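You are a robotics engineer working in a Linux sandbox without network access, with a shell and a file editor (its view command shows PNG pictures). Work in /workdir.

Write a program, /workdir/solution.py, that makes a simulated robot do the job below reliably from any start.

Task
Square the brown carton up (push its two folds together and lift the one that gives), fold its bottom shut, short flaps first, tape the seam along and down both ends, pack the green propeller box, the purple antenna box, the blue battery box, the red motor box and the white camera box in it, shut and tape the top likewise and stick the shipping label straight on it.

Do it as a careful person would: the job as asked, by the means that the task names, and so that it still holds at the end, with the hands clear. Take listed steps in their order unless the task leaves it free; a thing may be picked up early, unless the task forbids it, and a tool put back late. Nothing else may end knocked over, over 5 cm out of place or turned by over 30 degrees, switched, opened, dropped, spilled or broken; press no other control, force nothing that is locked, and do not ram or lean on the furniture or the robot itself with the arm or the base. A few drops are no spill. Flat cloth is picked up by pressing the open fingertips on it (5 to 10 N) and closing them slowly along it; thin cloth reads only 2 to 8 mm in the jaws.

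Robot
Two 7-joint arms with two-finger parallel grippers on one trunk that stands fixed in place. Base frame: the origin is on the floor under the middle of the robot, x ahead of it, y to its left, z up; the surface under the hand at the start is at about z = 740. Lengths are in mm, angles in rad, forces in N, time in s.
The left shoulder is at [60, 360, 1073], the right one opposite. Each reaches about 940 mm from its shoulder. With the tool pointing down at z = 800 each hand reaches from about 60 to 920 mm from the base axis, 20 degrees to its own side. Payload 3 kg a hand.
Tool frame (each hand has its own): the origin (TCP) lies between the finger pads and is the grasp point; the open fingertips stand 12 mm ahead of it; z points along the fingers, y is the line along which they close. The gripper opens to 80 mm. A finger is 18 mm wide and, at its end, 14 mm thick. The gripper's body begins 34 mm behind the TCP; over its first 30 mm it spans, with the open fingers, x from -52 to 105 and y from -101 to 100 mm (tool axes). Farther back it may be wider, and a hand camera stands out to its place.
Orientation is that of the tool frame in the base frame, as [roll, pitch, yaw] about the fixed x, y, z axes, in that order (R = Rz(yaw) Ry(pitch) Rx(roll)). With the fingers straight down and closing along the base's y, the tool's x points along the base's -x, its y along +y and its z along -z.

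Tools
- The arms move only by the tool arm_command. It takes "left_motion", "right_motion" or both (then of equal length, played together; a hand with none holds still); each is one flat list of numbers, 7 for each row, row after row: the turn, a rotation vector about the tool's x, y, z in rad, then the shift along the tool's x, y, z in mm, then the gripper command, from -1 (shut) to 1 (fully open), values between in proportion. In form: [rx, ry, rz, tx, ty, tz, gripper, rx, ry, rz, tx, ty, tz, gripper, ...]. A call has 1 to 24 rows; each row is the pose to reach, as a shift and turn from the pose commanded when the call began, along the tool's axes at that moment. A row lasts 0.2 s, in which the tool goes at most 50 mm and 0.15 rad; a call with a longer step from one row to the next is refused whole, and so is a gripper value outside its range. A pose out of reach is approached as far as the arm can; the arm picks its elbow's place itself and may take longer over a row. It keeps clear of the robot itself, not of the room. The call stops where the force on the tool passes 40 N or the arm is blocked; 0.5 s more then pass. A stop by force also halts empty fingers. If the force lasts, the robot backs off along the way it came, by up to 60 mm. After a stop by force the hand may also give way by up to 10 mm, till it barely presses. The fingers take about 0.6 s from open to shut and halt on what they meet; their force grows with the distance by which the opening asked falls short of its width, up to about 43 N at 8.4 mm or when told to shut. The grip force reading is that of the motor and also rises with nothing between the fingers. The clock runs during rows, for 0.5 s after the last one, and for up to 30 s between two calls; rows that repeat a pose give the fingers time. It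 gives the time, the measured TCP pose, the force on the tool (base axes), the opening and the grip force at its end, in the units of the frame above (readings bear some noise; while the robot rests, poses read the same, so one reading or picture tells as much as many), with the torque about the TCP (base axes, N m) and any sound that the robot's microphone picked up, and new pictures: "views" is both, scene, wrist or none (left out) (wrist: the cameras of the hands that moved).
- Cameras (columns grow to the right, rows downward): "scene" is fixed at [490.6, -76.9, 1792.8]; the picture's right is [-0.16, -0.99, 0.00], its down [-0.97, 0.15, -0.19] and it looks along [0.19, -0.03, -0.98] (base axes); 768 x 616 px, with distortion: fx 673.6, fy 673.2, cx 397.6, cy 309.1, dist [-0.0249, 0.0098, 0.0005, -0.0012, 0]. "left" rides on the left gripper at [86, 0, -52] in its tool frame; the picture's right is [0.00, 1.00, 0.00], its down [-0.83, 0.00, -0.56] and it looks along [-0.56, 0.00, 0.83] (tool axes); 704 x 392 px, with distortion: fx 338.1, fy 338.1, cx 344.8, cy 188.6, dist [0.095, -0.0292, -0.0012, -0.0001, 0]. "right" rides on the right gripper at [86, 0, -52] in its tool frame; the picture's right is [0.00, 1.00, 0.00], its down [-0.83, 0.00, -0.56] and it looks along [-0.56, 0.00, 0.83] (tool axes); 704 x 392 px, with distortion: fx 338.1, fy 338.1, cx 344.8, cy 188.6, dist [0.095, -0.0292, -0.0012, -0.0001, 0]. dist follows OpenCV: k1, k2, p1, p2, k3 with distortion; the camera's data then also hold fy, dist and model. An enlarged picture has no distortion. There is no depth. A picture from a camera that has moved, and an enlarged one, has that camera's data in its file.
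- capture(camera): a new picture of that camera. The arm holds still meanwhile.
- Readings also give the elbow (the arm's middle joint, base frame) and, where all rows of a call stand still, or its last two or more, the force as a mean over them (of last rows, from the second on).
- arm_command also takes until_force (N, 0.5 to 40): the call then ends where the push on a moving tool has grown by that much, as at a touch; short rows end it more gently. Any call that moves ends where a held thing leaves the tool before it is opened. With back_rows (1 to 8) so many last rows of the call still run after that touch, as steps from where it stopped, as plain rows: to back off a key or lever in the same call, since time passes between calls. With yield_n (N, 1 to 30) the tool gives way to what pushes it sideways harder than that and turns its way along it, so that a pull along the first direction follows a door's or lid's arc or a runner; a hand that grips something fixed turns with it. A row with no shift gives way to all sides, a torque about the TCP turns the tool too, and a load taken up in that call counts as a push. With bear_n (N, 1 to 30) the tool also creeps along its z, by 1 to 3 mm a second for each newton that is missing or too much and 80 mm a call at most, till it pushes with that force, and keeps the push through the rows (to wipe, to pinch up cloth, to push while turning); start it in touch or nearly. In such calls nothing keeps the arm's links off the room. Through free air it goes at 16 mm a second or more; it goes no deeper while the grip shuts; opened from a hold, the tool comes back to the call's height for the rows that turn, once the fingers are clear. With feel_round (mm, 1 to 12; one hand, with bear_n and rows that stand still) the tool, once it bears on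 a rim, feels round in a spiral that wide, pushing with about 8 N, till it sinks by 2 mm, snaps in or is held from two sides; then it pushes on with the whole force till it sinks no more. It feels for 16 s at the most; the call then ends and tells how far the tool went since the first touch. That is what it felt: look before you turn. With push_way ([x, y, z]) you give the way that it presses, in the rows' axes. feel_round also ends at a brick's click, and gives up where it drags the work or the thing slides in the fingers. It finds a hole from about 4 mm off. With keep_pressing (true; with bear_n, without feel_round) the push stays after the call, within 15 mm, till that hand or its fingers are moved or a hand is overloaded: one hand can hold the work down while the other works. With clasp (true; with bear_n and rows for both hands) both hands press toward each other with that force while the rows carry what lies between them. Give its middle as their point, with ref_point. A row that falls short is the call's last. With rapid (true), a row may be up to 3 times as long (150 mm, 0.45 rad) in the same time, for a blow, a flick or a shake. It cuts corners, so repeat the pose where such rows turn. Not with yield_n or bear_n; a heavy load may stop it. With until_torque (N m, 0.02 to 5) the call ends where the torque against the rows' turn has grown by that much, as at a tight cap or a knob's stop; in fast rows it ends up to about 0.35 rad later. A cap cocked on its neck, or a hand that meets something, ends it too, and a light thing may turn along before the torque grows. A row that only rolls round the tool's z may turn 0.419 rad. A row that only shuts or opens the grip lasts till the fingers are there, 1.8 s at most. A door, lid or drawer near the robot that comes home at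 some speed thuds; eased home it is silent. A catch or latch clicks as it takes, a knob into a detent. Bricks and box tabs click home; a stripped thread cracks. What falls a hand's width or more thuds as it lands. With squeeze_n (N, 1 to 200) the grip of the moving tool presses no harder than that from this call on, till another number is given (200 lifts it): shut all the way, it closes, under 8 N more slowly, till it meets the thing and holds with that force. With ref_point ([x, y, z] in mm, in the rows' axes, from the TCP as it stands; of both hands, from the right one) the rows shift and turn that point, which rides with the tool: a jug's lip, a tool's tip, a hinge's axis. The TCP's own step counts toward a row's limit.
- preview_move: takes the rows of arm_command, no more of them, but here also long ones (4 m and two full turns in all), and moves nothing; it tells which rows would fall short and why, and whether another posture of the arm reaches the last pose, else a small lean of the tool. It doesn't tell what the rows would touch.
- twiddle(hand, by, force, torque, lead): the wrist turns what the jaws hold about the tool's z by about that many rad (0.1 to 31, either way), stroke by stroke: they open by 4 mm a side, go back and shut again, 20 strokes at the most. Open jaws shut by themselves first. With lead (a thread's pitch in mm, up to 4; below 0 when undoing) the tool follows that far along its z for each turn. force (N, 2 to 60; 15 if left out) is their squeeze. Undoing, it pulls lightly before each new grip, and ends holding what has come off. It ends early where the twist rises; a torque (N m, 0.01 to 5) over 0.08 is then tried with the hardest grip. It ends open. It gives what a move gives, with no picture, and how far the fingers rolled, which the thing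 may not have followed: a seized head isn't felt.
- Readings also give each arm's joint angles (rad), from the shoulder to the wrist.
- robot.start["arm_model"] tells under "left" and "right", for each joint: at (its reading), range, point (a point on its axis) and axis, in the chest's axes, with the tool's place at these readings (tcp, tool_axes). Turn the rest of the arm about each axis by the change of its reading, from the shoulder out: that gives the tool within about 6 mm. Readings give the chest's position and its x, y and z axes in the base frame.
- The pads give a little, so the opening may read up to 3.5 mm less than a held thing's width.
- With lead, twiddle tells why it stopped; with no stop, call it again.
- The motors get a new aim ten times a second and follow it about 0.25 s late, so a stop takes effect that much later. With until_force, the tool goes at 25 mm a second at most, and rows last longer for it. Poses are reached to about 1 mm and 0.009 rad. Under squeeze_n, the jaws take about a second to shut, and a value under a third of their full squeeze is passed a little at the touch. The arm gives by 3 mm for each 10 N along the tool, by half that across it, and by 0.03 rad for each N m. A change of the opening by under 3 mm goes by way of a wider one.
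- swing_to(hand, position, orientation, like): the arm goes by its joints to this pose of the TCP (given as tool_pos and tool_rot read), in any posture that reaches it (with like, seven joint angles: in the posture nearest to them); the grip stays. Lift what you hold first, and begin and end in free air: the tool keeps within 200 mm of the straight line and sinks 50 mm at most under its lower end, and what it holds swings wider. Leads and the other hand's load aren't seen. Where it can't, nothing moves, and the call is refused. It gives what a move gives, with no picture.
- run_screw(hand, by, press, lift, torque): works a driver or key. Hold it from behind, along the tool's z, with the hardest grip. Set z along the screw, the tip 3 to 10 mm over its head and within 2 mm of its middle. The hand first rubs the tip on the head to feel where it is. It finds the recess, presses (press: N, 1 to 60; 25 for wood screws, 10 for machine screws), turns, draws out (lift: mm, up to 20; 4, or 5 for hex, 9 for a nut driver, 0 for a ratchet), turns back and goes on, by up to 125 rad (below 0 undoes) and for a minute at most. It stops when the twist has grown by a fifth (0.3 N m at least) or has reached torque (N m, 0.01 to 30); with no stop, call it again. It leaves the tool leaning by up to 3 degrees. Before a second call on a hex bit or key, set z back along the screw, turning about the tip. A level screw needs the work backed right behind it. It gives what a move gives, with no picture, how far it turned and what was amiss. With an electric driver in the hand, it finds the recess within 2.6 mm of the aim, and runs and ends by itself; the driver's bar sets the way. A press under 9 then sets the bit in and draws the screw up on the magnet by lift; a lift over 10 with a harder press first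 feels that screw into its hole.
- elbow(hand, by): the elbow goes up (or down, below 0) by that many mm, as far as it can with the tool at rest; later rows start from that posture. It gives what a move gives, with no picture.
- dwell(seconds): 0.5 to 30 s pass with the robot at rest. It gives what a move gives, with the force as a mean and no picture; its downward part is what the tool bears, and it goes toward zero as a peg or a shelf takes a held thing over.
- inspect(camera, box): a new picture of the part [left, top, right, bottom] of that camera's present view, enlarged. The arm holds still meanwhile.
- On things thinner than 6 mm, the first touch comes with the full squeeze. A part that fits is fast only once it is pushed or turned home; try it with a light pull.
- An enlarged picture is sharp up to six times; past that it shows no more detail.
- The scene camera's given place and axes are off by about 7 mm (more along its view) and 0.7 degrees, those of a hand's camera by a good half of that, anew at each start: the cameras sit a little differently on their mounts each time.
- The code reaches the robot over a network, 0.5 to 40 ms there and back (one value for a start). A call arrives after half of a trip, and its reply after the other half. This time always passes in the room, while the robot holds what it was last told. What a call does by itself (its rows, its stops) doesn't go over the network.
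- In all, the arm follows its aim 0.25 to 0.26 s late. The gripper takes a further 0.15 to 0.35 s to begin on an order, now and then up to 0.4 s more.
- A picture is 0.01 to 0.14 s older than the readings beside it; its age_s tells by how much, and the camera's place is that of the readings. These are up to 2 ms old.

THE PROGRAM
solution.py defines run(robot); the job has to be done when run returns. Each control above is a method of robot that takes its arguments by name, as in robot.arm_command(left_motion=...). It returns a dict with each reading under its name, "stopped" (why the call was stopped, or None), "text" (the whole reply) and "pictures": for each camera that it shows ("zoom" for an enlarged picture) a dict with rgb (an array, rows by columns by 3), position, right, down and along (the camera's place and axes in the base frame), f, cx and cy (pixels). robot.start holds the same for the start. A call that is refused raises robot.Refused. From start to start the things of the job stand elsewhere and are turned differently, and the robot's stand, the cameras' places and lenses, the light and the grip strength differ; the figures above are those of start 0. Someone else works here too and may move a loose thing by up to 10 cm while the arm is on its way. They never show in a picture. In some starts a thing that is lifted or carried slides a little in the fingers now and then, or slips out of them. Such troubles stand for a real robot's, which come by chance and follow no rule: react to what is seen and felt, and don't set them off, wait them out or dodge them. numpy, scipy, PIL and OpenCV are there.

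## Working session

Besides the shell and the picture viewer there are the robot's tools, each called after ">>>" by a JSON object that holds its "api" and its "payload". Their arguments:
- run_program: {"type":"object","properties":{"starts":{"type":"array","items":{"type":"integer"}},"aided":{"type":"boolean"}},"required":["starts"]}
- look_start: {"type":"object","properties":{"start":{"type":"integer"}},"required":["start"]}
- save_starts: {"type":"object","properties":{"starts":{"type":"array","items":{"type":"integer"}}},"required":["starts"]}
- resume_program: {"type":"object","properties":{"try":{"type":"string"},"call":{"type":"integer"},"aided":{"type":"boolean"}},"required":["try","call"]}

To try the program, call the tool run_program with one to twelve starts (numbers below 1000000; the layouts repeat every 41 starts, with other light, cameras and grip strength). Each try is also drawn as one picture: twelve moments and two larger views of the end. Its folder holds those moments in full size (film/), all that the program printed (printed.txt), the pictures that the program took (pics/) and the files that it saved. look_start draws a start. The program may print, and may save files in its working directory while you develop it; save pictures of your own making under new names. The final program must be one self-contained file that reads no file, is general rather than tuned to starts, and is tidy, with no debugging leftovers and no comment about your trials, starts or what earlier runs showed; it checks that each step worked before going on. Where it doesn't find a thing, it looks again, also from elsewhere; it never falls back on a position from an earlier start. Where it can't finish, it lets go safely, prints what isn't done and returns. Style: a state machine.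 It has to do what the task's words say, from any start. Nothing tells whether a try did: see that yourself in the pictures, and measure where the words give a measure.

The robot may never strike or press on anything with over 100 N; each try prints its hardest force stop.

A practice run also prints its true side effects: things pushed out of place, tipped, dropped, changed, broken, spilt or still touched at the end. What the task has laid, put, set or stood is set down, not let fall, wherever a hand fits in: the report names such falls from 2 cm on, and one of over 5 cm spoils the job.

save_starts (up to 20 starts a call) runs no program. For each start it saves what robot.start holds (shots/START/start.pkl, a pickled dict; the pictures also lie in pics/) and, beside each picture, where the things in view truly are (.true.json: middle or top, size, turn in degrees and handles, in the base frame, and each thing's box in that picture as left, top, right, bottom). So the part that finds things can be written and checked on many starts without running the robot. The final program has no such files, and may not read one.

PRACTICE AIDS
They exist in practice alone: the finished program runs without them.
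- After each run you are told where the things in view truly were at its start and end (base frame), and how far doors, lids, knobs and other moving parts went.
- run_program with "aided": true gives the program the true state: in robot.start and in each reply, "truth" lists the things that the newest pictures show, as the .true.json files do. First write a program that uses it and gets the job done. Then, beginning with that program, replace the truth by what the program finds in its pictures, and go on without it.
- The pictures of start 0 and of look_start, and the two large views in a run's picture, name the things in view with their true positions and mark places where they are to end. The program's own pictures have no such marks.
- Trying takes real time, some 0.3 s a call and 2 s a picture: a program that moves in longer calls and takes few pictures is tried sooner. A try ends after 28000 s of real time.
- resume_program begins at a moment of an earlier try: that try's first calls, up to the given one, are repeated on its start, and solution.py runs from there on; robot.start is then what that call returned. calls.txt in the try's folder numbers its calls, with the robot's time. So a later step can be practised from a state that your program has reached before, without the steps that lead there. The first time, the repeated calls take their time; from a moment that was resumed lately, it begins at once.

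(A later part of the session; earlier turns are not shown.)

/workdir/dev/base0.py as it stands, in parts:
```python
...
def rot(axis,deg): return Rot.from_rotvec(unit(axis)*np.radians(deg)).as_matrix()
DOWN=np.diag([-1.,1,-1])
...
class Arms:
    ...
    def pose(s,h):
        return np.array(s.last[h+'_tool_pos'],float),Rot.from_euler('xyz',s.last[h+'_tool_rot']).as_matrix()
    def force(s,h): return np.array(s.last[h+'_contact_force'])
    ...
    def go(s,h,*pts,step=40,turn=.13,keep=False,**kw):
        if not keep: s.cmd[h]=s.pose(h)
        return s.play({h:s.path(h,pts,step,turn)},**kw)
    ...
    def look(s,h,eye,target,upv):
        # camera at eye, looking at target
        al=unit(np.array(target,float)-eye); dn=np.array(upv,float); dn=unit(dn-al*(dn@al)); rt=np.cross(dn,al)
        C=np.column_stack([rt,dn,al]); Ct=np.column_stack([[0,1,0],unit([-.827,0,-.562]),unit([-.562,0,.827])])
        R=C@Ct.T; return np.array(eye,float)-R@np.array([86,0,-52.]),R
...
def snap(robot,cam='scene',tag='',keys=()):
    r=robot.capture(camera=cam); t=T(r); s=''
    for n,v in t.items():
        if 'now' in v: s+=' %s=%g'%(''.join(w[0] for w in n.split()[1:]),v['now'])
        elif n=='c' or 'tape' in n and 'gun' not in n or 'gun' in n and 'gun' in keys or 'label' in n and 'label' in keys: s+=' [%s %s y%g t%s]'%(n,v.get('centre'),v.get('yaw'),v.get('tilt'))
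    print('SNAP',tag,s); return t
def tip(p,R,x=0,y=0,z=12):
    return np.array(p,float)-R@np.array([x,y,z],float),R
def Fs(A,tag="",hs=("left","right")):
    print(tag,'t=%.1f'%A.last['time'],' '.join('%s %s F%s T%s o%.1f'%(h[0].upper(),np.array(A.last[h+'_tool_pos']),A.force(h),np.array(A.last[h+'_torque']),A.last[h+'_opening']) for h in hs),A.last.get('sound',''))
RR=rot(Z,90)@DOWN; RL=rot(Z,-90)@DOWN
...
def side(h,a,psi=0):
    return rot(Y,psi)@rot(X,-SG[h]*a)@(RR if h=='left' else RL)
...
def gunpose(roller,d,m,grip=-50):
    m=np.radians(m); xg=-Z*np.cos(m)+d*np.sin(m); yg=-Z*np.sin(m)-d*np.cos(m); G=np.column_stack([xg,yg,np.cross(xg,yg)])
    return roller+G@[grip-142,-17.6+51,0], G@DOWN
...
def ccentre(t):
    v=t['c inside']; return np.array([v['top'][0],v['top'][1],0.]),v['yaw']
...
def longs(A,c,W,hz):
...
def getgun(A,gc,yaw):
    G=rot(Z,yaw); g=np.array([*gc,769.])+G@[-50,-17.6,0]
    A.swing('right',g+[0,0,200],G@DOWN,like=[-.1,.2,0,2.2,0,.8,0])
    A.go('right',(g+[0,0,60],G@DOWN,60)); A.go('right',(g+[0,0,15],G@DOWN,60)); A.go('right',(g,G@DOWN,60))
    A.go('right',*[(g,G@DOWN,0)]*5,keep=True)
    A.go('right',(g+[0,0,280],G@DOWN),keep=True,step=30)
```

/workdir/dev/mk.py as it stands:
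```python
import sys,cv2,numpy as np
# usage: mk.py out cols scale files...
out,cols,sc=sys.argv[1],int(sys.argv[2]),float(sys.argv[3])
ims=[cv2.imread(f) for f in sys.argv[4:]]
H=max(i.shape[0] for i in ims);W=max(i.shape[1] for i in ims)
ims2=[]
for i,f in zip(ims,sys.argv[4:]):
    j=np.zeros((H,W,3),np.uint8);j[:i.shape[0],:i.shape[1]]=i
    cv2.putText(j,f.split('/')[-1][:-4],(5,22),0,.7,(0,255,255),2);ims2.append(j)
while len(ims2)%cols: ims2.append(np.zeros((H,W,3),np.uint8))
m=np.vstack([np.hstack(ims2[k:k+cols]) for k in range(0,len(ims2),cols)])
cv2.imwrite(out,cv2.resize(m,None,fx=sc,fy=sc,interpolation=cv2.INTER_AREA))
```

```bash
cd /workdir; cat >> dev/base0.py <<'EOF'
def tape(A,c,W,top,look=False):
    d=-W@X; c=np.array([c[0],c[1],top]); L=108.6
    def H(z,op=80,s=80): return tip(c+d*s+Z*z,W@DOWN)+(op,)
    def G(*seq,**kw):
        A.go('right',*[gunpose(c+d*a+Z*b,d,m) for a,b,m in seq],**kw); Fs(A,str(np.round(seq[-1],1)),['right'])
    G((-150,90,5))
    A.go('left',H(110));A.go('left',H(65)); A.go('left',H(8),H(-8),keep=True,step=8); Fs(A,'hold',['left']); snap(A.r)
    G((-140,30,2),(-138,-52,2)); G((-130,-52,2))
    f0=A.force('right')
    a=-130
    while a<-108:
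        a+=3; G((a,-52,2),keep=True)
        if -(A.force('right')-f0)@d>2.5: break
    r=-L-a
    G((a,-25,2),(a,-2,2),*[(-L-np.interp(an,[0,90],[r,9])*np.cos(np.radians(an)),np.interp(an,[0,90],[r,9])*np.sin(np.radians(an))-2,2) for an in (30,60,90)],keep=True,step=6)
    G((-5,7.5,2),keep=True,step=10); snap(A.r)
    p,R=A.pose('left'); A.go('left',(p+[0,0,30],R),step=10)
    def H2(z,out=0): return tip(c+W@[10,55+out,z],W@side('left',65),-9)+(50,)
    A.go('left',(p+W@[-20,120,60],R),H2(50,60),H2(20)); A.go('left',H2(10)); A.go('left',H2(-5),keep=True,step=5); Fs(A,'hold2',['left'])
    for s,m in ((30,-15),(65,-32),(100,-46)): G((s,6,m),keep=True,step=12,turn=.06)
    e=L+12+(a+L+12)*0-7
    G((L,6,-46),*[(L+6*np.sin(np.radians(an)),6*np.cos(np.radians(an))-an/45,-46) for an in (30,60,90)],keep=True,step=4)
    for b in (-20,-40,-56): G((L+6,b,-46),keep=True,step=6)
    snap(A.r)
    for m in (-41,-36,-31,-26):
        G((L+6,-56,m),keep=True,turn=.04); A.r.inspect(camera='scene',box=[250,200,600,500])
    G((L+30,-56,-26),keep=True,step=6); A.r.inspect(camera='scene',box=[250,200,600,500])
    G((L+45,-20,-26),(L+45,90,-10),keep=True)
    A.go('left',H2(20),H2(80,60),keep=True)
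EOF
cat > dev/e11.py <<'EOF'
def run(robot):
    A=Arms(robot); Fs(A)
    def P(c,a,z,op): W=rot(Z,a); return c+W@[-76.8,0,0]+Z*z,W@RR,op
    c0=np.array([519.5,-192,0]); c1=np.array([597,-200,0.]); z=980; an=-82
    A.go('left',P(c0,0,z+80,50)); A.go('left',P(c0,0,z+35,50)); A.go('left',P(c0,0,z,50),step=15)
    A.go('left',*[P(c0,0,z,0)]*4,keep=True)
    A.go('left',*[P(c0+(c1-c0)*t,an*t,z+6,0) for t in np.linspace(0,1,19)],P(c1,an,z,0),keep=True)
    A.go('left',*[P(c1,an,z,40)]*4,P(c1,an,z+80,40),keep=True)
    c,yaw=ccentre(snap(robot)); print(c,yaw); W=rot(Z,(yaw+90)%180-90)
    longs(A,c,W,917)
    c,yaw=ccentre(snap(robot)); print(c,yaw); W=rot(Z,(yaw+90)%180-90)
    A.go('right',(A.pose('right')[0]+[0,-50,60],None))
    getgun(A,(625,-505),19)
    tape(A,c,W,919)
    c[2]=919
    A.go('right',gunpose(c+[-50,-250,100],-X,15))
    A.go('left',A.look('left',c+[-200,170,120],c+[-80,0,-20],-Z)); robot.capture(camera='left'); snap(robot)
EOF
cat dev/base0.py dev/e11.py > solution.py
```

```text
(no output)
```

>>> {"api": "resume_program", "payload": {"try": "runs/022_start21", "call": 84, "aided": true}}

```text
start 21: the program ran to its end; ended at 257 s after 68 calls; force stops 0; side effects: order gun is still touched; picture: runs/028_start21/film.png
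truly, at the start (base frame, mm): brown carton middle [638.0, -160.0, 742.0], turned -90.0 degrees; green propeller box middle [617.0, 77.0, 752.0], turned 122.0 degrees; brown carton inside top [593.0, -160.0, 818.0], turned -90.0 degrees; purple antenna box middle [625.0, 169.0, 753.0], turned 80.0 degrees; blue battery box middle [382.0, 27.0, 756.0], turned -137.0 degrees; red motor box middle [518.0, 18.0, 757.0], turned -85.0 degrees; white camera box middle [620.0, -10.0, 756.0], turned -17.0 degrees; shipping label middle [775.0, 52.0, 815.0], turned -67.0 degrees; brown carton back wall middle [639.0, -310.0, 751.0], turned to 178.0 degrees (shut 90.0, open 0.0); brown carton back bottom flap middle [550.0, -310.0, 751.0], turned to 0.0 degrees (shut 90.0, open 0.0); brown carton back top flap middle [728.0, -309.0, 751.0], turned to 0.0 degrees (shut 90.0, open 0.0); folded orange t-shirt middle [635.0, 353.0, 792.0], turned -90.0 degrees; brown carton front bottom flap middle [549.0, -160.0, 742.0], turned to 0.0 degrees (shut 90.0, open 0.0); brown carton left wall middle [638.0, -130.0, 748.0], turned to 2.0 degrees (shut 90.0, open 0.0); red tape gun middle [625.0, -505.0, 769.0], turned 19.0 degrees; brown carton left bottom flap middle [553.0, -130.0, 748.0], turned to 0.0 degrees (shut 90.0, open 0.0)
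truly, at the end (base frame, mm): brown carton middle [584.0, -123.0, 866.0], turned -172.0 degrees; green propeller box middle [617.0, 77.0, 752.0], turned 122.0 degrees; brown carton inside top [595.0, -199.0, 911.0], turned -172.0 degrees; purple antenna box middle [625.0, 169.0, 753.0], turned 80.0 degrees; blue battery box middle [382.0, 27.0, 756.0], turned -137.0 degrees; red motor box middle [518.0, 18.0, 757.0], turned -85.0 degrees; white camera box middle [620.0, -10.0, 756.0], turned -17.0 degrees; shipping label middle [775.0, 52.0, 815.0], turned -67.0 degrees; red tape gun middle [629.0, -447.0, 1150.0], turned 179.0 degrees; brown carton right bottom flap middle [524.0, -210.0, 911.0], turned to 93.7 degrees (shut 90.0, open 0.0); brown carton right wall middle [486.0, -214.0, 866.0], turned to 87.7 degrees (shut 90.0, open 0.0); brown carton front bottom flap middle [590.0, -161.0, 917.0], turned to 90.3 degrees (shut 90.0, open 0.0); brown carton right top flap middle [486.0, -214.0, 782.0], turned to -0.0 degrees (shut 90.0, open 0.0); brown carton back bottom flap middle [594.0, -238.0, 917.0], turned to 90.4 degrees (shut 90.0, open 0.0); brown carton front top flap middle [584.0, -124.0, 778.0], turned to 1.7 degrees (shut 90.0, open 0.0); brown carton left bottom flap middle [660.0, -189.0, 913.0], turned to 90.9 degrees (shut 90.0, open 0.0)
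truly, parts that move: brown carton back wall turns from 90 (shut) to 0 (open) degrees: 178 at the start, 90.3 to 178 on the way, 92.3 at the end; brown carton back bottom flap turns from 90 (shut) to 0 (open) degrees: 0 at the start, 0 to 90.4 on the way, 90.4 at the end; brown carton back top flap turns from 90 (shut) to 0 (open) degrees: 0 at the start, 0 to 1.2 on the way, 0.8 at the end; brown carton front bottom flap turns from 90 (shut) to 0 (open) degrees: 0 at the start, 0 to 90.3 on the way, 90.3 at the end; brown carton left wall turns from 90 (shut) to 0 (open) degrees: 2 at the start, 2 to 89.7 on the way, 87.7 at the end; brown carton left bottom flap turns from 90 (shut) to 0 (open) degrees: 0 at the start, 0 to 91 on the way, 90.9 at the end; brown carton right bottom flap turns from 90 (shut) to 0 (open) degrees: 94 at the start, 93.7 to 94 on the way, 93.7 at the end; brown carton right wall turns from 90 (shut) to 0 (open) degrees: 89.7 at the start, 87.4 to 89.7 on the way, 87.7 at the end
 [ 761.3 -177.8 1059.6] F[ 0.7  0.1 -4.8] T[0.   0.06 0.01] o22.0 
[-124  -52    2] t=212.5 R [ 758.1 -177.8 1059.8] F[ 0.3  0.4 -4.4] T[-0.05  0.07 -0.01] o22.0 
[-121  -52    2] t=213.2 R [ 755.6 -178.1 1060.6] F[ 0.2  0.1 -4.6] T[-0.02  0.06  0.04] o22.0 
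[-118  -52    2] t=213.9 R [ 752.6 -179.2 1060. ] F[ 0.2 -0.4 -3.8] T[-0.01  0.02 -0.01] o22.0 
[-115  -52    2] t=214.7 R [ 750.1 -179.5 1060.4] F[-0.3  0.5 -4.7] T[-0.01  0.06 -0.01] o22.0 
[-112  -52    2] t=215.4 R [ 747.7 -179.6 1060.7] F[ 2.1  0.3 -3.8] T[ 0.06 -0.35 -0.08] o22.0 
[-109  -52    2] t=216.2 R [ 745.1 -180.8 1060.3] F[ 4.1  1.1 -4.6] T[ 0.13 -0.63 -0.06] o22.0 
[-108.6    7.     2. ] t=219.1 R [ 743.5 -180.7 1119.7] F[-0.8  0.2 -4.2] T[ 0.    0.07 -0.01] o22.0 
[-5.   7.5  2. ] t=222.0 R [ 639.6 -195.9 1119.8] F[-0.2  0.4 -1. ] T[-0.07  0.21 -0.01] o22.0 
SNAP   [c [584.0, -124.0, 866.0] y-172 t90] rbf=93.8 rw=87.7 bbf=90.3 fbf=90.3 bw=92.3 lbf=90 rtf=-0
hold2 t=229.8 L [ 597.9 -137.4  931.7] F[ 1.  -0.7  8.3] T[-0.1   0.03  0.04] o49.7 
[ 30   6 -15] t=231.9 R [ 551.2 -207.8 1122.3] F[-0.1  0.4  4.9] T[-0.11 -0.22  0.  ] o22.0 
[ 65   6 -32] t=234.1 R [ 458.3 -221.9 1107.7] F[ 0.3 -0.1  3. ] T[ 0.01 -0.36  0.01] o22.0 
[100   6 -46] t=236.0 R [ 382.4 -233.  1084.9] F[-0.3 -0.2 -0.3] T[-0.05 -0.19  0.01] o22.0 
[114.6  -2.  -46. ] t=237.7 R [ 369.5 -233.3 1077.3] F[-0.5 -0.1  6.3] T[ 0.03 -0.89 -0.03] o22.5 
[114.6 -20.  -46. ] t=238.9 R [ 368.5 -233.6 1059.6] F[-0.3  0.   5.3] T[ 0.09 -0.99  0.02] o25.2 
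[114.6 -40.  -46. ] t=240.2 R [ 368.7 -233.2 1040.6] F[-1.9 -0.2  6.7] T[ 0.18 -1.36  0.01] o27.7 
[114.6 -56.  -46. ] t=241.3 R [ 369.8 -233.5 1024.2] F[-1.1 -0.4  7.5] T[ 0.18 -1.6   0.02] o30.0 
SNAP   [c [584.0, -123.0, 866.0] y-172 t90] fbf=90.3 lbf=90.2 bbf=90.4 rbf=93.7 lw=87.7 rw=87.7 bw=92.3
[114.6 -56.  -41. ] t=242.5 R [ 383.5 -231.2 1033.5] F[-0.7  0.2  9.1] T[ 0.16 -1.67 -0.04] o31.5 
[114.6 -56.  -36. ] t=243.7 R [ 397.7 -229.9 1042.6] F[-0.9 -0.2 10.6] T[ 0.2  -1.62 -0.03] o32.1 
[114.6 -56.  -31. ] t=244.9 R [ 413.1 -226.2 1050.1] F[-2.  -0.7 12.8] T[ 0.14 -2.07 -0.09] o32.7 
[114.6 -56.  -26. ] t=246.1 R [ 428.2 -223.8 1056.8] F[-1.7 -1.2 19.4] T[ 0.06 -2.62 -0.1 ] o33.3 
[138.6 -56.  -26. ] t=247.7 R [ 406.7 -228.  1055.9] F[ 2.   1.1 12.6] T[ 0.19 -2.33  0.02] o34.2 
[153.6  90.  -10. ] t=249.3 R [ 444.4 -224.6 1203.7] F[ 0.1  0.2 -3.7] T[0.   0.11 0.01] o21.8 
SNAP   [c [584.0, -123.0, 866.0] y-172 t90] rbf=93.7 rw=87.7 fbf=90.3 rtf=-0 bbf=90.4 ftf=1.7 lbf=90.9
```

```bash
cd /workdir; cut -c1-170 runs/028_start21/printed.txt | head -40
```

```text
 t=160.1 L [ 517.1   12.9 1036.6] F[-0.2 -0.6  0. ] T[-0.01  0.   -0.02] o80.0 R [ 517.7 -401.8 1032. ] F[ 0.1 -0.3  0. ] T[-0.03 -0.01 -0.02] o80.1 
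SNAP   [c [583.0, -124.0, 866.0] y-172 t90] fbf=0.1 bbf=0.4 lbf=87.2 rbf=93.8 bw=92.6 lw=87.4 rw=87.4 ftf=0.4 btf=0.7
[ 595. -200.    0.] -172.0
(0, 45, 30) t=180.0 L [578.2 -86.1 975.8] F[-0.2  0.2  0.4] T[-0.01 -0.02 -0.03] o6.4 R [ 611.1 -312.9  974.8] F[0.5 0.4 0.2] T[ 0.    0.   -0.01] o6.2 
SNAP   [c [583.0, -124.0, 866.0] y-172 t90] bbf=0.4 fbf=0.1 bw=92.6 lbf=87.2 rbf=93.8 lw=87.4 rw=87.4 btf=0.7
(0, 45, 15) t=180.8 L [ 580.7 -102.8  975. ] F[0.3 0.3 0.3] T[ 0.02  0.02 -0.01] o6.4 R [ 608.1 -299.8  974.8] F[-0.2 -0.5  0.8] T[ 0.   -0.02 -0.01] o6.2 
SNAP   [c [583.0, -124.0, 866.0] y-172 t90] fbf=0.1 bbf=0.4 bw=92.6 lbf=87.2 rbf=93.8 lw=87.4 rw=87.4 ftf=0.4
(90, 45) t=183.6 L [ 589.2 -160.9  932.5] F[0.6 1.9 5.3] T[-0.06 -0.01  0.01] o6.3 R [ 600.8 -241.4  937.2] F[ 1.8 -1.6  5.4] T[0.   0.01 0.  ] o6.1 
SNAP   [c [585.0, -124.0, 866.0] y-172 t90] fbf=89.4 bbf=83.1 lbf=89.7 bw=92.6 rbf=93.8 lw=87.4 rw=87.4 ftf=4.2 btf=1.2
(0, 45, 60, 60) t=185.6 L [ 572.9  -55.3 1029.7] F[ 0.6  0.1 -0.6] T[ 0.   -0.01 -0.03] o6.3 R [ 615.4 -346.9 1038.5] F[-0.1  0.  -0.1] T[0.01 0.01 0.  ] o6.2 
SNAP   [c [584.0, -124.0, 866.0] y-172 t90] fbf=44.2 bbf=40.3 bw=92.3 lbf=88.5 rbf=93.8 lw=87.7 rw=87.7 ftf=1.6
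SNAP   [c [584.0, -124.0, 866.0] y-172 t90] fbf=44.2 bbf=40.3 bw=92.3 lbf=88.5 rbf=93.8 lw=87.7 rw=87.7 ftf=1.6
[ 595. -200.    0.] -172.0
[-150   90    5] t=201.7 R [ 794.1 -174.3 1202.4] F[ 0.5  0.4 -3.8] T[0.01 0.1  0.  ] o22.0 
hold t=208.7 L [ 514.8 -214.   931.7] F[-2.4 -0.5 15.1] T[0.03 0.   0.02] o78.2 
SNAP   [c [584.0, -124.0, 866.0] y-172 t90] rbf=93.8 rw=87.7 bbf=88 fbf=89.7 bw=92.3 lbf=89.7 rtf=-0
[-138  -52    2] t=210.3 R [ 766.2 -172.2 1056.4] F[ 0.4  0.3 -2.8] T[-0.03  0.1   0.02] o22.0 
[-130  -52    2] t=211.0 R [ 763.3 -175.7 1058.2] F[ 0.4  0.6 -4.2] T[-0.03  0.09  0.02] o22.0 
[-127  -52    2] t=211.8 R [ 761.3 -177.8 1059.6] F[ 0.7  0.1 -4.8] T[0.   0.06 0.01] o22.0 
[-124  -52    2] t=212.5 R [ 758.1 -177.8 1059.8] F[ 0.3  0.4 -4.4] T[-0.05  0.07 -0.01] o22.0 
[-121  -52    2] t=213.2 R [ 755.6 -178.1 1060.6] F[ 0.2  0.1 -4.6] T[-0.02  0.06  0.04] o22.0 
[-118  -52    2] t=213.9 R [ 752.6 -179.2 1060. ] F[ 0.2 -0.4 -3.8] T[-0.01  0.02 -0.01] o22.0 
[-115  -52    2] t=214.7 R [ 750.1 -179.5 1060.4] F[-0.3  0.5 -4.7] T[-0.01  0.06 -0.01] o22.0 
[-112  -52    2] t=215.4 R [ 747.7 -179.6 1060.7] F[ 2.1  0.3 -3.8] T[ 0.06 -0.35 -0.08] o22.0 
[-109  -52    2] t=216.2 R [ 745.1 -180.8 1060.3] F[ 4.1  1.1 -4.6] T[ 0.13 -0.63 -0.06] o22.0 
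[-108.6    7.     2. ] t=219.1 R [ 743.5 -180.7 1119.7] F[-0.8  0.2 -4.2] T[ 0.    0.07 -0.01] o22.0 
[-5.   7.5  2. ] t=222.0 R [ 639.6 -195.9 1119.8] F[-0.2  0.4 -1. ] T[-0.07  0.21 -0.01] o22.0 
SNAP   [c [584.0, -124.0, 866.0] y-172 t90] rbf=93.8 rw=87.7 bbf=90.3 fbf=90.3 bw=92.3 lbf=90 rtf=-0
hold2 t=229.8 L [ 597.9 -137.4  931.7] F[ 1.  -0.7  8.3] T[-0.1   0.03  0.04] o49.7 
[ 30   6 -15] t=231.9 R [ 551.2 -207.8 1122.3] F[-0.1  0.4  4.9] T[-0.11 -0.22  0.  ] o22.0 
[ 65   6 -32] t=234.1 R [ 458.3 -221.9 1107.7] F[ 0.3 -0.1  3. ] T[ 0.01 -0.36  0.01] o22.0 
[100   6 -46] t=236.0 R [ 382.4 -233.  1084.9] F[-0.3 -0.2 -0.3] T[-0.05 -0.19  0.01] o22.0 
[114.6  -2.  -46. ] t=237.7 R [ 369.5 -233.3 1077.3] F[-0.5 -0.1  6.3] T[ 0.03 -0.89 -0.03] o22.5 
[114.6 -20.  -46. ] t=238.9 R [ 368.5 -233.6 1059.6] F[-0.3  0.   5.3] T[ 0.09 -0.99  0.02] o25.2 
[114.6 -40.  -46. ] t=240.2 R [ 368.7 -233.2 1040.6] F[-1.9 -0.2  6.7] T[ 0.18 -1.36  0.01] o27.7 
[114.6 -56.  -46. ] t=241.3 R [ 369.8 -233.5 1024.2] F[-1.1 -0.4  7.5] T[ 0.18 -1.6   0.02] o30.0 
SNAP   [c [584.0, -123.0, 866.0] y-172 t90] fbf=90.3 lbf=90.2 bbf=90.4 rbf=93.7 lw=87.7 rw=87.7 bw=92.3
[114.6 -56.  -41. ] t=242.5 R [ 383.5 -231.2 1033.5] F[-0.7  0.2  9.1] T[ 0.16 -1.67 -0.04] o31.5 
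[114.6 -56.  -36. ] t=243.7 R [ 397.7 -229.9 1042.6] F[-0.9 -0.2 10.6] T[ 0.2  -1.62 -0.03] o32.1 
[114.6 -56.  -31. ] t=244.9 R [ 413.1 -226.2 1050.1] F[-2.  -0.7 12.8] T[ 0.14 -2.07 -0.09] o32.7 
```

```bash
cd /workdir; ls runs/028_start21/pics | tail -14 | tr '\n' ' '; python3 dev/mk.py dev/v.png 3 0.6 $(ls runs/028_start21/pics/*zoom.png | sed -n '1p;5p') $(ls runs/028_start21/pics/*left.png | tail -1)
```

```text
169_zoom.json 169_zoom.png 171_zoom.json 171_zoom.png 173_zoom.json 173_zoom.png 175_zoom.json 175_zoom.png 177_zoom.json 177_zoom.png 183_left.json 183_left.png 184_scene.json 184_scene.png 
```

View /workdir/dev/v.png

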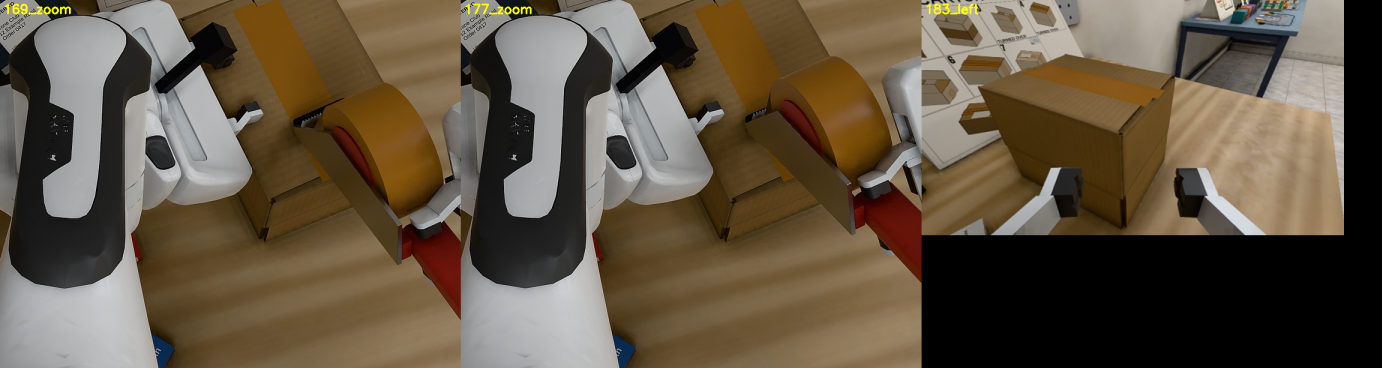

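```bash
cd /workdir; grep -n " 23[4-7]\." runs/028_start21/calls.txt; cat > dev/e12.py <<'EOF'
def run(robot):
    A=Arms(robot); A.grip['right']=-1; Fs(A)
    W=rot(Z,8); d=-W@X; c=np.array([591.8,-199.5,919]); L=108.6
    def G(*seq,**kw):
        A.go('right',*[gunpose(c+d*a+Z*b,d,m) for a,b,m in seq],**kw); Fs(A,str(np.round(seq[-1],1)),['right'])
        p,R=A.pose('right'); r=p+R@[-192,-33.4,0]-c; print('     roller',round(r@d,1),round(r[2],1),'lat',round(r@W@Y,1))
    G((100,8,-48),step=5)
    G((L+6,8,-50),keep=True,step=4)
    G((L+16,8,-50),keep=True,step=4)
    G((L+16,-4,-50),keep=True,step=4)
    for e in (12,9,6,3): G((L+e,-4,-50),keep=True,step=4)
    for b in (-20,-40,-56): G((L+4,b,-50),keep=True,step=6)
    snap(A.r)
    for m in (-44,-38,-32,-26):
        G((L+6,-56,m),keep=True,turn=.04); print(A.last.get('sound'))
    G((L+40,-56,-26),keep=True,step=6); A.r.inspect(camera='scene',box=[250,200,600,500])
    G((L+45,-20,-26),(L+45,90,-10),keep=True)
    p,R=A.pose('left'); A.go('left',(p+[0,0,30],R),(p+[0,60,80],R))
    A.go('right',gunpose(c+[-50,-250,100],-X,15))
    A.go('left',A.look('left',c+[-220,140,110],c+[-80,0,-20],-Z)); robot.capture(camera='left'); snap(robot)
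    A.go('left',A.look('left',c+[-100,200,150],c+[-80,0,-20],-Z),A.look('left',c+[170,130,190],c+[100,0,-20],-Z)); robot.capture(camera='left'); snap(robot)
EOF
cat dev/base0.py dev/e12.py > solution.py
```

```text
130:130 234.1 s arm_command
131:131 236.0 s arm_command
132:132 237.7 s arm_command
```

>>> {"api": "resume_program", "payload": {"try": "runs/028_start21", "call": 131, "aided": true}}

```text
start 21: the program ran to its end; ended at 267 s after 27 calls; force stops 0; side effects: order gun is still touched; picture: runs/029_start21/film.png
truly, at the start (base frame, mm): brown carton middle [638.0, -160.0, 742.0], turned -90.0 degrees; green propeller box middle [617.0, 77.0, 752.0], turned 122.0 degrees; brown carton inside top [593.0, -160.0, 818.0], turned -90.0 degrees; purple antenna box middle [625.0, 169.0, 753.0], turned 80.0 degrees; blue battery box middle [382.0, 27.0, 756.0], turned -137.0 degrees; red motor box middle [518.0, 18.0, 757.0], turned -85.0 degrees; white camera box middle [620.0, -10.0, 756.0], turned -17.0 degrees; shipping label middle [775.0, 52.0, 815.0], turned -67.0 degrees; brown carton back wall middle [639.0, -310.0, 751.0], turned to 178.0 degrees (shut 90.0, open 0.0); brown carton back bottom flap middle [550.0, -310.0, 751.0], turned to 0.0 degrees (shut 90.0, open 0.0); brown carton back top flap middle [728.0, -309.0, 751.0], turned to 0.0 degrees (shut 90.0, open 0.0); folded orange t-shirt middle [635.0, 353.0, 792.0], turned -90.0 degrees; brown carton front bottom flap middle [549.0, -160.0, 742.0], turned to 0.0 degrees (shut 90.0, open 0.0); brown carton left wall middle [638.0, -130.0, 748.0], turned to 2.0 degrees (shut 90.0, open 0.0); red tape gun middle [625.0, -505.0, 769.0], turned 19.0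 degrees; brown carton left bottom flap middle [553.0, -130.0, 748.0], turned to 0.0 degrees (shut 90.0, open 0.0)
truly, at the end (base frame, mm): brown carton middle [629.0, -101.0, 866.0], turned -160.0 degrees; green propeller box middle [617.0, 77.0, 752.0], turned 122.0 degrees; brown carton inside top [655.0, -173.0, 911.0], turned -160.0 degrees; purple antenna box middle [625.0, 169.0, 753.0], turned 80.0 degrees; blue battery box middle [382.0, 27.0, 756.0], turned -137.0 degrees; red motor box middle [518.0, 18.0, 757.0], turned -85.0 degrees; white camera box middle [620.0, -10.0, 756.0], turned -17.0 degrees; shipping label middle [775.0, 52.0, 815.0], turned -67.0 degrees; red tape gun middle [628.0, -451.0, 1147.0], turned -175.0 degrees; brown carton left bottom flap middle [717.0, -150.0, 913.0], turned to 90.0 degrees (shut 90.0, open 0.0); brown carton front bottom flap middle [642.0, -137.0, 917.0], turned to 90.3 degrees (shut 90.0, open 0.0); brown carton left wall middle [753.0, -139.0, 866.0], turned to 87.6 degrees (shut 90.0, open 0.0); brown carton back bottom flap middle [663.0, -212.0, 917.0], turned to 90.2 degrees (shut 90.0, open 0.0); brown carton right bottom flap middle [588.0, -199.0, 911.0], turned to 93.7 degrees (shut 90.0, open 0.0); brown carton back wall middle [676.0, -248.0, 866.0], turned to 92.4 degrees (shut 90.0, open 0.0); brown carton left top flap middle [753.0, -139.0, 782.0], turned to 0.0 degrees (shut 90.0, open 0.0)
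truly, parts that move: brown carton back wall turns from 90 (shut) to 0 (open) degrees: 178 at the start, 90.3 to 178 on the way, 92.4 at the end; brown carton back bottom flap turns from 90 (shut) to 0 (open) degrees: 0 at the start, 0 to 90.3 on the way, 90.2 at the end; brown carton back top flap turns from 90 (shut) to 0 (open) degrees: 0 at the start, 0 to 0.9 on the way, 0.9 at the end; brown carton front bottom flap turns from 90 (shut) to 0 (open) degrees: 0 at the start, -0.2 to 90.3 on the way, 90.3 at the end; brown carton left wall turns from 90 (shut) to 0 (open) degrees: 2 at the start, 2 to 89.7 on the way, 87.6 at the end; brown carton left bottom flap turns from 90 (shut) to 0 (open) degrees: 0 at the start, 0 to 90 on the way, 90 at the end; brown carton right bottom flap turns from 90 (shut) to 0 (open) degrees: 94 at the start, 93.7 to 94 on the way, 93.7 at the end; brown carton right wall turns from 90 (shut) to 0 (open) degrees: 89.7 at the start, 87.4 to 89.7 on the way, 87.6 at the end
] F[ 0.3  0.6 -4.4] T[-0.1   0.25 -0.01] o22.1 
     roller 120.2 -6.0 lat 2.4
[117.6  -4.  -50. ] t=243.0 R [ 351.1 -232.  1062.2] F[-1.2 -0.4 -5.3] T[-0.07  0.56 -0.01] o22.1 
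     roller 119.7 -7.8 lat 2.3
[114.6  -4.  -50. ] t=243.7 R [ 353.6 -231.5 1063.1] F[-6.2 -0.4 -2.8] T[-0.11  0.84 -0.04] o22.0 
     roller 118.3 -7.9 lat 2.4
[111.6  -4.  -50. ] t=244.5 R [ 356.3 -230.9 1063.4] F[-7.4 -1.3  1.1] T[-0.25  0.82 -0.07] o22.2 
     roller 115.4 -7.4 lat 2.1
[112.6 -20.  -50. ] t=245.6 R [ 353.4 -230.9 1053.8] F[-16.6  -4.1  20. ] T[ 0.09 -0.58 -0.06] o22.2 
     roller 111.3 -11.1 lat 4.0
[112.6 -40.  -50. ] t=247.0 R [ 354.7 -230.9 1032. ] F[-15.3  -4.5  14. ] T[ 0.24 -0.75 -0.05] o24.7 
     roller 109.4 -32.4 lat 4.6
[112.6 -56.  -50. ] t=248.1 R [ 353.5 -231.7 1015.2] F[-14.   -3.1  11.6] T[ 0.35 -0.92  0.05] o27.0 
     roller 110.0 -48.6 lat 4.5
SNAP   [c [609.0, -110.0, 866.0] y-165 t90] fbf=90.3 rbf=93.7 bbf=90.2 lbf=90 rw=87.6 bw=92.4 lw=87.6
[114.6 -56.  -44. ] t=249.3 R [ 367.3 -230.9 1027.3] F[-11.   -2.4  10.8] T[ 0.37 -0.91  0.1 ] o27.3 
     roller 111.8 -49.1 lat 2.0
None
[114.6 -56.  -38. ] t=250.4 R [ 383.  -227.3 1038.7] F[-16.1  -4.2  18.4] T[ 0.31 -0.92 -0.02] o28.3 
     roller 112.5 -48.7 lat 3.4
None
[114.6 -56.  -32. ] t=251.6 R [ 401.4 -223.7 1048.2] F[-18.5  -5.4  22.5] T[ 0.25 -0.92 -0.04] o29.1 
     roller 111.3 -48.2 lat 4.3
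None
[114.6 -56.  -26. ] t=252.7 R [ 420.  -221.7 1057.7] F[-19.1  -5.6  26.5] T[ 0.23 -0.87 -0.08] o29.8 
     roller 112.6 -46.5 lat 4.2
None
[148.6 -56.  -26. ] t=254.5 R [ 391.7 -227.  1049. ] F[ 0.5 -1.  -4. ] T[-0.01  0.21  0.02] o21.9 
     roller 148.8 -57.5 lat 0.9
[153.6  90.  -10. ] t=256.1 R [ 442.5 -221.3 1203.8] F[ 0.6  0.1 -4. ] T[0.04 0.17 0.  ] o21.9 
     roller 151.2 89.9 lat -1.3
SHORT left 57 [-0.53  0.79  1.26  2.36  2.86  0.78 -0.62] time: 263.9 left_tool_pos: [463.4, -90.3, 961.3] left_tool_rot: [-2.889, -1.466, -1.239] left_contact_force: [-0.7, 0.4, -0.5] left_torque: [0.0, 0.0, 0.03] left_opening: 49.4 left_grasp_force: 0.0 le
SNAP   [c [629.0, -101.0, 866.0] y-160 t90] rbf=93.7 rw=87.6 fbf=90.3 rtf=-0 bbf=90.2 ftf=1.5 lbf=90
SHORT left 20 [0.15 1.39 0.82 0.45 0.42 1.51 1.45] time: 267.3 left_tool_pos: [734.9, -83.8, 1002.4] left_tool_rot: [-3.126, -1.227, -2.042] left_contact_force: [0.2, 0.8, 0.5] left_torque: [0.03, 0.01, -0.03] left_opening: 49.4 left_grasp_force: 0.0 
SNAP   [c [629.0, -101.0, 866.0] y-160 t90] lbf=90 fbf=90.3 lw=87.6 bbf=90.2 rbf=93.7 bw=92.4 ltf=0
```

```bash
cd /workdir; head -14 runs/029_start21/printed.txt; python3 dev/mk.py dev/v.png 2 1 $(ls runs/029_start21/pics/*left.png | tail -2)
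```

```text
 t=236.2 L [ 598.2 -136.9  931.7] F[0.8 0.3 9.9] T[-0.1   0.11  0.02] o49.7 R [ 382.8 -232.9 1084.7] F[-0.8 -0.1  0. ] T[-0.05 -0.23  0.01] o22.1 
[100   8 -48] t=237.3 R [ 374.3 -229.5 1081.3] F[-0.5  0.1  2.4] T[-0.05 -0.5  -0.04] o22.1 
     roller 98.5 9.6 lat 0.6
[114.6   8.  -50. ] t=239.1 R [ 355.1 -231.8 1074.3] F[-0.8 -1.5 -3.6] T[-0.1   0.27 -0.01] o22.1 
     roller 116.1 4.0 lat 1.9
[124.6   8.  -50. ] t=240.2 R [ 344.3 -232.9 1075.1] F[ 0.7  1.  -4.3] T[-0.07  0.28  0.04] o22.1 
     roller 125.0 6.4 lat 2.4
[124.6  -4.  -50. ] t=241.3 R [ 345.1 -233.4 1063. ] F[-0.2 -0.2 -5.6] T[-0.03  0.25  0.02] o22.1 
     roller 124.4 -5.9 lat 1.8
[120.6  -4.  -50. ] t=242.3 R [ 349.2 -232.2 1062.9] F[ 0.3  0.6 -4.4] T[-0.1   0.25 -0.01] o22.1 
     roller 120.2 -6.0 lat 2.4
[117.6  -4.  -50. ] t=243.0 R [ 351.1 -232.  1062.2] F[-1.2 -0.4 -5.3] T[-0.07  0.56 -0.01] o22.1 
     roller 119.7 -7.8 lat 2.3
[114.6  -4.  -50. ] t=243.7 R [ 353.6 -231.5 1063.1] F[-6.2 -0.4 -2.8] T[-0.11  0.84 -0.04] o22.0 
```

View /workdir/dev/v.png

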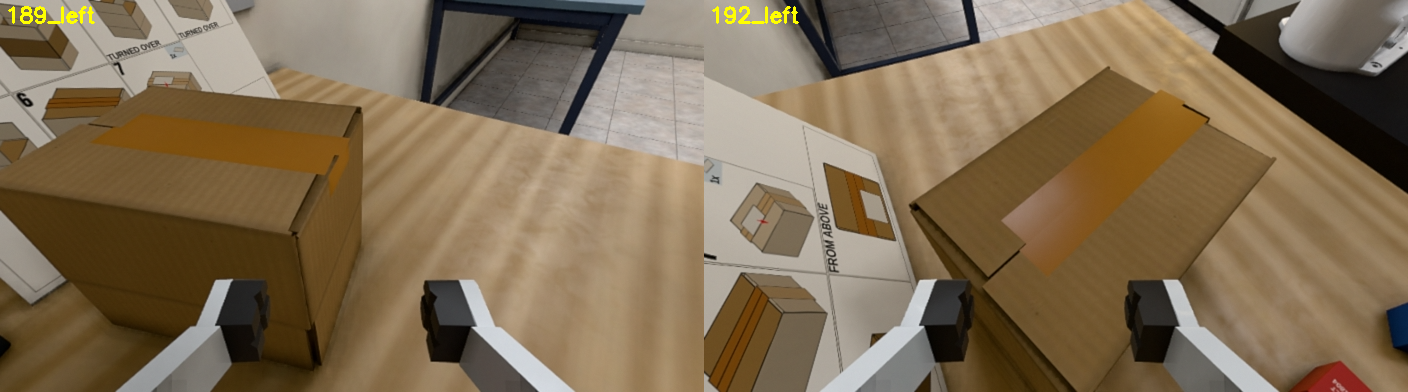

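```bash
cd /workdir; cat > dev/e12.py <<'EOF'
def run(robot):
    A=Arms(robot); A.grip['right']=-1
    W=rot(Z,8); d=-W@X; c=np.array([591.8,-199.5,919]); L=108.6
    p,R=A.pose('left'); A.go('left',(p-[0,0,9],R),step=4); Fs(A,'',['left'])
    def G(*seq,**kw):
        A.go('right',*[gunpose(c+d*a+Z*b,d,m) for a,b,m in seq+(seq[-1],)*3],**kw)
        p,R=A.pose('right'); r=p+R@[-192,-33.4,0]-c; F=A.force('right')+4.4*Z
        print(np.round(seq[-1],1),'roller %.1f %.1f N %.1f up %.1f T %.2f o %.1f'%(r@d,r[2],F@d,F[2],A.last['right_torque'][1]-.25,A.last['right_opening']),A.last.get('sound') or '')
        return F@d,F[2]
    G((100,8,-48),step=5)
    G((L+6,8,-50),(L+17,8,-50),(L+17,-25,-50),keep=True,step=4)
    e=17
    while e>2:
        e-=2
        if G((L+e,-25,-50),keep=True,step=4)[0]>2: break
    for b in range(-28,-56,-4):
        if G((L+e,b,-50),keep=True,step=6)[1]>10: break
    for b in range(b+8,4,8): G((L+e,b,-50),keep=True,step=6)
    for b in range(b-4,-30,-4):
        if G((L+e,b,-50),keep=True,step=6)[1]>10: break
    G((L+40,b,-50),keep=True,step=6); G((L+45,90,-10),keep=True)
    p,R=A.pose('left'); A.go('left',(p+[0,0,30],R),(p+[0,60,80],R))
    A.go('right',gunpose(c+[-50,-250,100],-X,15))
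    A.go('left',A.look('left',c+[-200,140,140],c+[-80,0,-20],-Z)); robot.capture(camera='left'); snap(robot)
EOF
cat dev/base0.py dev/e12.py > solution.py
```

```text
(no output)
```

>>> {"api": "resume_program", "payload": {"try": "runs/028_start21", "call": 131, "aided": true}}

```text
start 21: the program ran to its end; ended at 281 s after 29 calls; force stops 0; side effects: order gun is still touched; picture: runs/030_start21/film.png
truly, at the start (base frame, mm): brown carton middle [638.0, -160.0, 742.0], turned -90.0 degrees; green propeller box middle [617.0, 77.0, 752.0], turned 122.0 degrees; brown carton inside top [593.0, -160.0, 818.0], turned -90.0 degrees; purple antenna box middle [625.0, 169.0, 753.0], turned 80.0 degrees; blue battery box middle [382.0, 27.0, 756.0], turned -137.0 degrees; red motor box middle [518.0, 18.0, 757.0], turned -85.0 degrees; white camera box middle [620.0, -10.0, 756.0], turned -17.0 degrees; shipping label middle [775.0, 52.0, 815.0], turned -67.0 degrees; brown carton back wall middle [639.0, -310.0, 751.0], turned to 178.0 degrees (shut 90.0, open 0.0); brown carton back bottom flap middle [550.0, -310.0, 751.0], turned to 0.0 degrees (shut 90.0, open 0.0); brown carton back top flap middle [728.0, -309.0, 751.0], turned to 0.0 degrees (shut 90.0, open 0.0); folded orange t-shirt middle [635.0, 353.0, 792.0], turned -90.0 degrees; brown carton front bottom flap middle [549.0, -160.0, 742.0], turned to 0.0 degrees (shut 90.0, open 0.0); brown carton left wall middle [638.0, -130.0, 748.0], turned to 2.0 degrees (shut 90.0, open 0.0); red tape gun middle [625.0, -505.0, 769.0], turned 19.0 degrees; brown carton left bottom flap middle [553.0, -130.0, 748.0], turned to 0.0 degrees (shut 90.0, open 0.0)
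truly, at the end (base frame, mm): brown carton middle [584.0, -122.0, 866.0], turned -172.0 degrees; green propeller box middle [617.0, 77.0, 752.0], turned 122.0 degrees; brown carton inside top [595.0, -198.0, 911.0], turned -172.0 degrees; purple antenna box middle [625.0, 169.0, 753.0], turned 80.0 degrees; white camera box middle [620.0, -10.0, 756.0], turned -17.0 degrees; shipping label middle [775.0, 52.0, 815.0], turned -67.0 degrees; red tape gun middle [628.0, -448.0, 1142.0], turned -178.0 degrees; brown carton right bottom flap middle [524.0, -209.0, 911.0], turned to 93.7 degrees (shut 90.0, open 0.0); brown carton front bottom flap middle [589.0, -159.0, 917.0], turned to 90.3 degrees (shut 90.0, open 0.0); brown carton right wall middle [486.0, -213.0, 866.0], turned to 87.6 degrees (shut 90.0, open 0.0); brown carton back bottom flap middle [594.0, -237.0, 917.0], turned to 90.0 degrees (shut 90.0, open 0.0); brown carton left bottom flap middle [659.0, -187.0, 913.0], turned to 90.0 degrees (shut 90.0, open 0.0); brown carton right top flap middle [486.0, -213.0, 782.0], turned to -0.0 degrees (shut 90.0, open 0.0); brown carton front top flap middle [584.0, -123.0, 778.0], turned to 2.0 degrees (shut 90.0, open 0.0); brown carton back wall middle [599.0, -274.0, 866.0], turned to 92.4 degrees (shut 90.0, open 0.0); brown carton left wall middle [697.0, -183.0, 866.0], turned to 87.6 degrees (shut 90.0, open 0.0)
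truly, parts that move: brown carton back wall turns from 90 (shut) to 0 (open) degrees: 178 at the start, 92.4 to 178 on the way, 92.4 at the end; brown carton back bottom flap turns from 90 (shut) to 0 (open) degrees: 0 at the start, 0 to 90.3 on the way, 90 at the end; brown carton back top flap turns from 90 (shut) to 0 (open) degrees: 0 at the start, 0 to 0 on the way, 0 at the end; brown carton front bottom flap turns from 90 (shut) to 0 (open) degrees: 0 at the start, 0 to 90.3 on the way, 90.3 at the end; brown carton left wall turns from 90 (shut) to 0 (open) degrees: 2 at the start, 2 to 87.6 on the way, 87.6 at the end; brown carton left bottom flap turns from 90 (shut) to 0 (open) degrees: 0 at the start, 0 to 90 on the way, 90 at the end; brown carton right bottom flap turns from 90 (shut) to 0 (open) degrees: 93.7 at the start, 93.7 to 93.7 on the way, 93.7 at the end; brown carton right wall turns from 90 (shut) to 0 (open) degrees: 87.6 at the start, 87.6 to 87.6 on the way, 87.6 at the end
 t=237.3 L [ 598.2 -137.8  931.3] F[-1.1  0.8 25.2] T[-0.21  0.15  0.04] o49.7 
[100   8 -48] roller 99.2 9.4 N -0.2 up 7.5 T -0.73 o 22.1 
[125.6 -25.  -50. ] roller 127.2 -26.2 N 0.5 up 0.1 T 0.03 o 22.1 
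[123.6 -25.  -50. ] roller 125.0 -26.4 N -0.1 up 0.6 T 0.02 o 22.1 
[121.6 -25.  -50. ] roller 122.6 -26.5 N 0.5 up 0.1 T 0.02 o 22.1 
[119.6 -25.  -50. ] roller 121.7 -28.1 N 1.1 up 0.1 T 0.21 o 22.1 
[117.6 -25.  -50. ] roller 121.0 -28.8 N 3.8 up 0.9 T 0.40 o 22.1 
[117.6 -28.  -50. ] roller 121.2 -31.1 N 2.3 up 1.0 T 0.35 o 22.1 
[117.6 -32.  -50. ] roller 121.0 -35.4 N 4.0 up 0.5 T 0.48 o 22.1 
[117.6 -36.  -50. ] roller 120.9 -39.9 N 4.4 up -0.1 T 0.48 o 22.1 
[117.6 -40.  -50. ] roller 120.8 -43.6 N 3.5 up 0.7 T 0.42 o 21.7 
[117.6 -44.  -50. ] roller 120.4 -47.2 N 2.7 up 1.7 T 0.36 o 21.7 
[117.6 -48.  -50. ] roller 120.4 -50.9 N 2.0 up 0.2 T 0.25 o 21.7 
[117.6 -52.  -50. ] roller 120.8 -55.6 N 1.1 up 0.4 T 0.30 o 21.7 
[117.6 -44.  -50. ] roller 120.6 -46.8 N 2.0 up 0.4 T 0.23 o 21.7 
[117.6 -36.  -50. ] roller 120.8 -39.7 N 1.6 up -0.1 T 0.34 o 21.7 
[117.6 -28.  -50. ] roller 120.5 -31.2 N 2.3 up 1.0 T 0.31 o 21.7 
[117.6 -20.  -50. ] roller 120.5 -22.5 N 2.3 up 0.2 T 0.44 o 21.7 
[117.6 -12.  -50. ] roller 120.0 -15.0 N 2.8 up 0.6 T 0.42 o 21.7 
[117.6  -4.  -50. ] roller 118.7 -6.1 N 1.0 up 0.9 T 0.11 o 21.7 
[117.6  -8.  -50. ] roller 118.8 -8.8 N 3.9 up 5.5 T 0.09 o 22.0 
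[117.6 -12.  -50. ] roller 119.1 -9.3 N 10.5 up 14.8 T -0.23 o 22.0 
[148.6 -12.  -50. ] roller 150.9 -14.7 N 1.2 up 0.4 T -0.01 o 22.0 
[153.6  90.  -10. ] roller 152.6 87.6 N 0.0 up -0.1 T -0.11 o 22.0 
SHORT left 47 [ 1.46  0.2  -0.66  2.39  2.86  0.82  0.26] time: 280.6 left_tool_pos: [464.5, -88.4, 976.7] left_tool_rot: [-3.049, -1.375, -1.094] left_contact_force: [-0.4, 0.6, -0.4] left_torque: [0.04, -0.03, -0.03] left_opening: 49.5 left_grasp_force: 0.
SNAP   [c [584.0, -122.0, 866.0] y-172 t90] rbf=93.7 fbf=90.3 rw=87.6 bbf=90 lbf=90 rtf=-0 ftf=2 bw=92.4
```

```bash
cd /workdir; head -12 runs/030_start21/printed.txt; python3 dev/mk.py dev/v.png 1 1 $(ls runs/030_start21/pics/*left.png | tail -1)
```

```text
 t=237.3 L [ 598.2 -137.8  931.3] F[-1.1  0.8 25.2] T[-0.21  0.15  0.04] o49.7 
[100   8 -48] roller 99.2 9.4 N -0.2 up 7.5 T -0.73 o 22.1 
[125.6 -25.  -50. ] roller 127.2 -26.2 N 0.5 up 0.1 T 0.03 o 22.1 
[123.6 -25.  -50. ] roller 125.0 -26.4 N -0.1 up 0.6 T 0.02 o 22.1 
[121.6 -25.  -50. ] roller 122.6 -26.5 N 0.5 up 0.1 T 0.02 o 22.1 
[119.6 -25.  -50. ] roller 121.7 -28.1 N 1.1 up 0.1 T 0.21 o 22.1 
[117.6 -25.  -50. ] roller 121.0 -28.8 N 3.8 up 0.9 T 0.40 o 22.1 
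[117.6 -28.  -50. ] roller 121.2 -31.1 N 2.3 up 1.0 T 0.35 o 22.1 
[117.6 -32.  -50. ] roller 121.0 -35.4 N 4.0 up 0.5 T 0.48 o 22.1 
[117.6 -36.  -50. ] roller 120.9 -39.9 N 4.4 up -0.1 T 0.48 o 22.1 
[117.6 -40.  -50. ] roller 120.8 -43.6 N 3.5 up 0.7 T 0.42 o 21.7 
[117.6 -44.  -50. ] roller 120.4 -47.2 N 2.7 up 1.7 T 0.36 o 21.7 
```

View /workdir/dev/v.png

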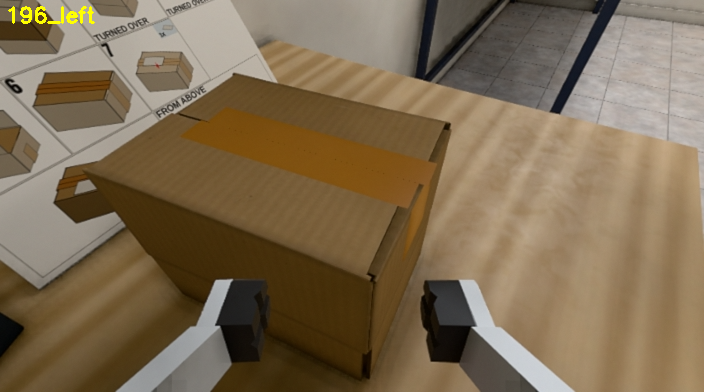

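```bash
cd /workdir; python3 -c "
from PIL import Image
import glob
P='runs/030_start21/pics/'
a=Image.open(sorted(glob.glob(P+'*left.png'))[-1]).crop((330,120,490,330)).resize((640,840),Image.LANCZOS)
b=Image.open(sorted(glob.glob(P+'*scene.png'))[-1]).resize((1047,840),Image.LANCZOS)
m=Image.new('RGB',(1687,840)); m.paste(a,(0,0)); m.paste(b,(640,0)); m.save('dev/v.png')"; grep " 20[0-9]\.\| 21[01]\." runs/028_start21/calls.txt
```

```text
108 201.7 s arm_command
109 205.2 s arm_command
110 206.1 s arm_command
111 208.7 s arm_command
112 208.7 s capture
113 210.3 s arm_command
114 211.0 s arm_command
115 211.8 s arm_command
```

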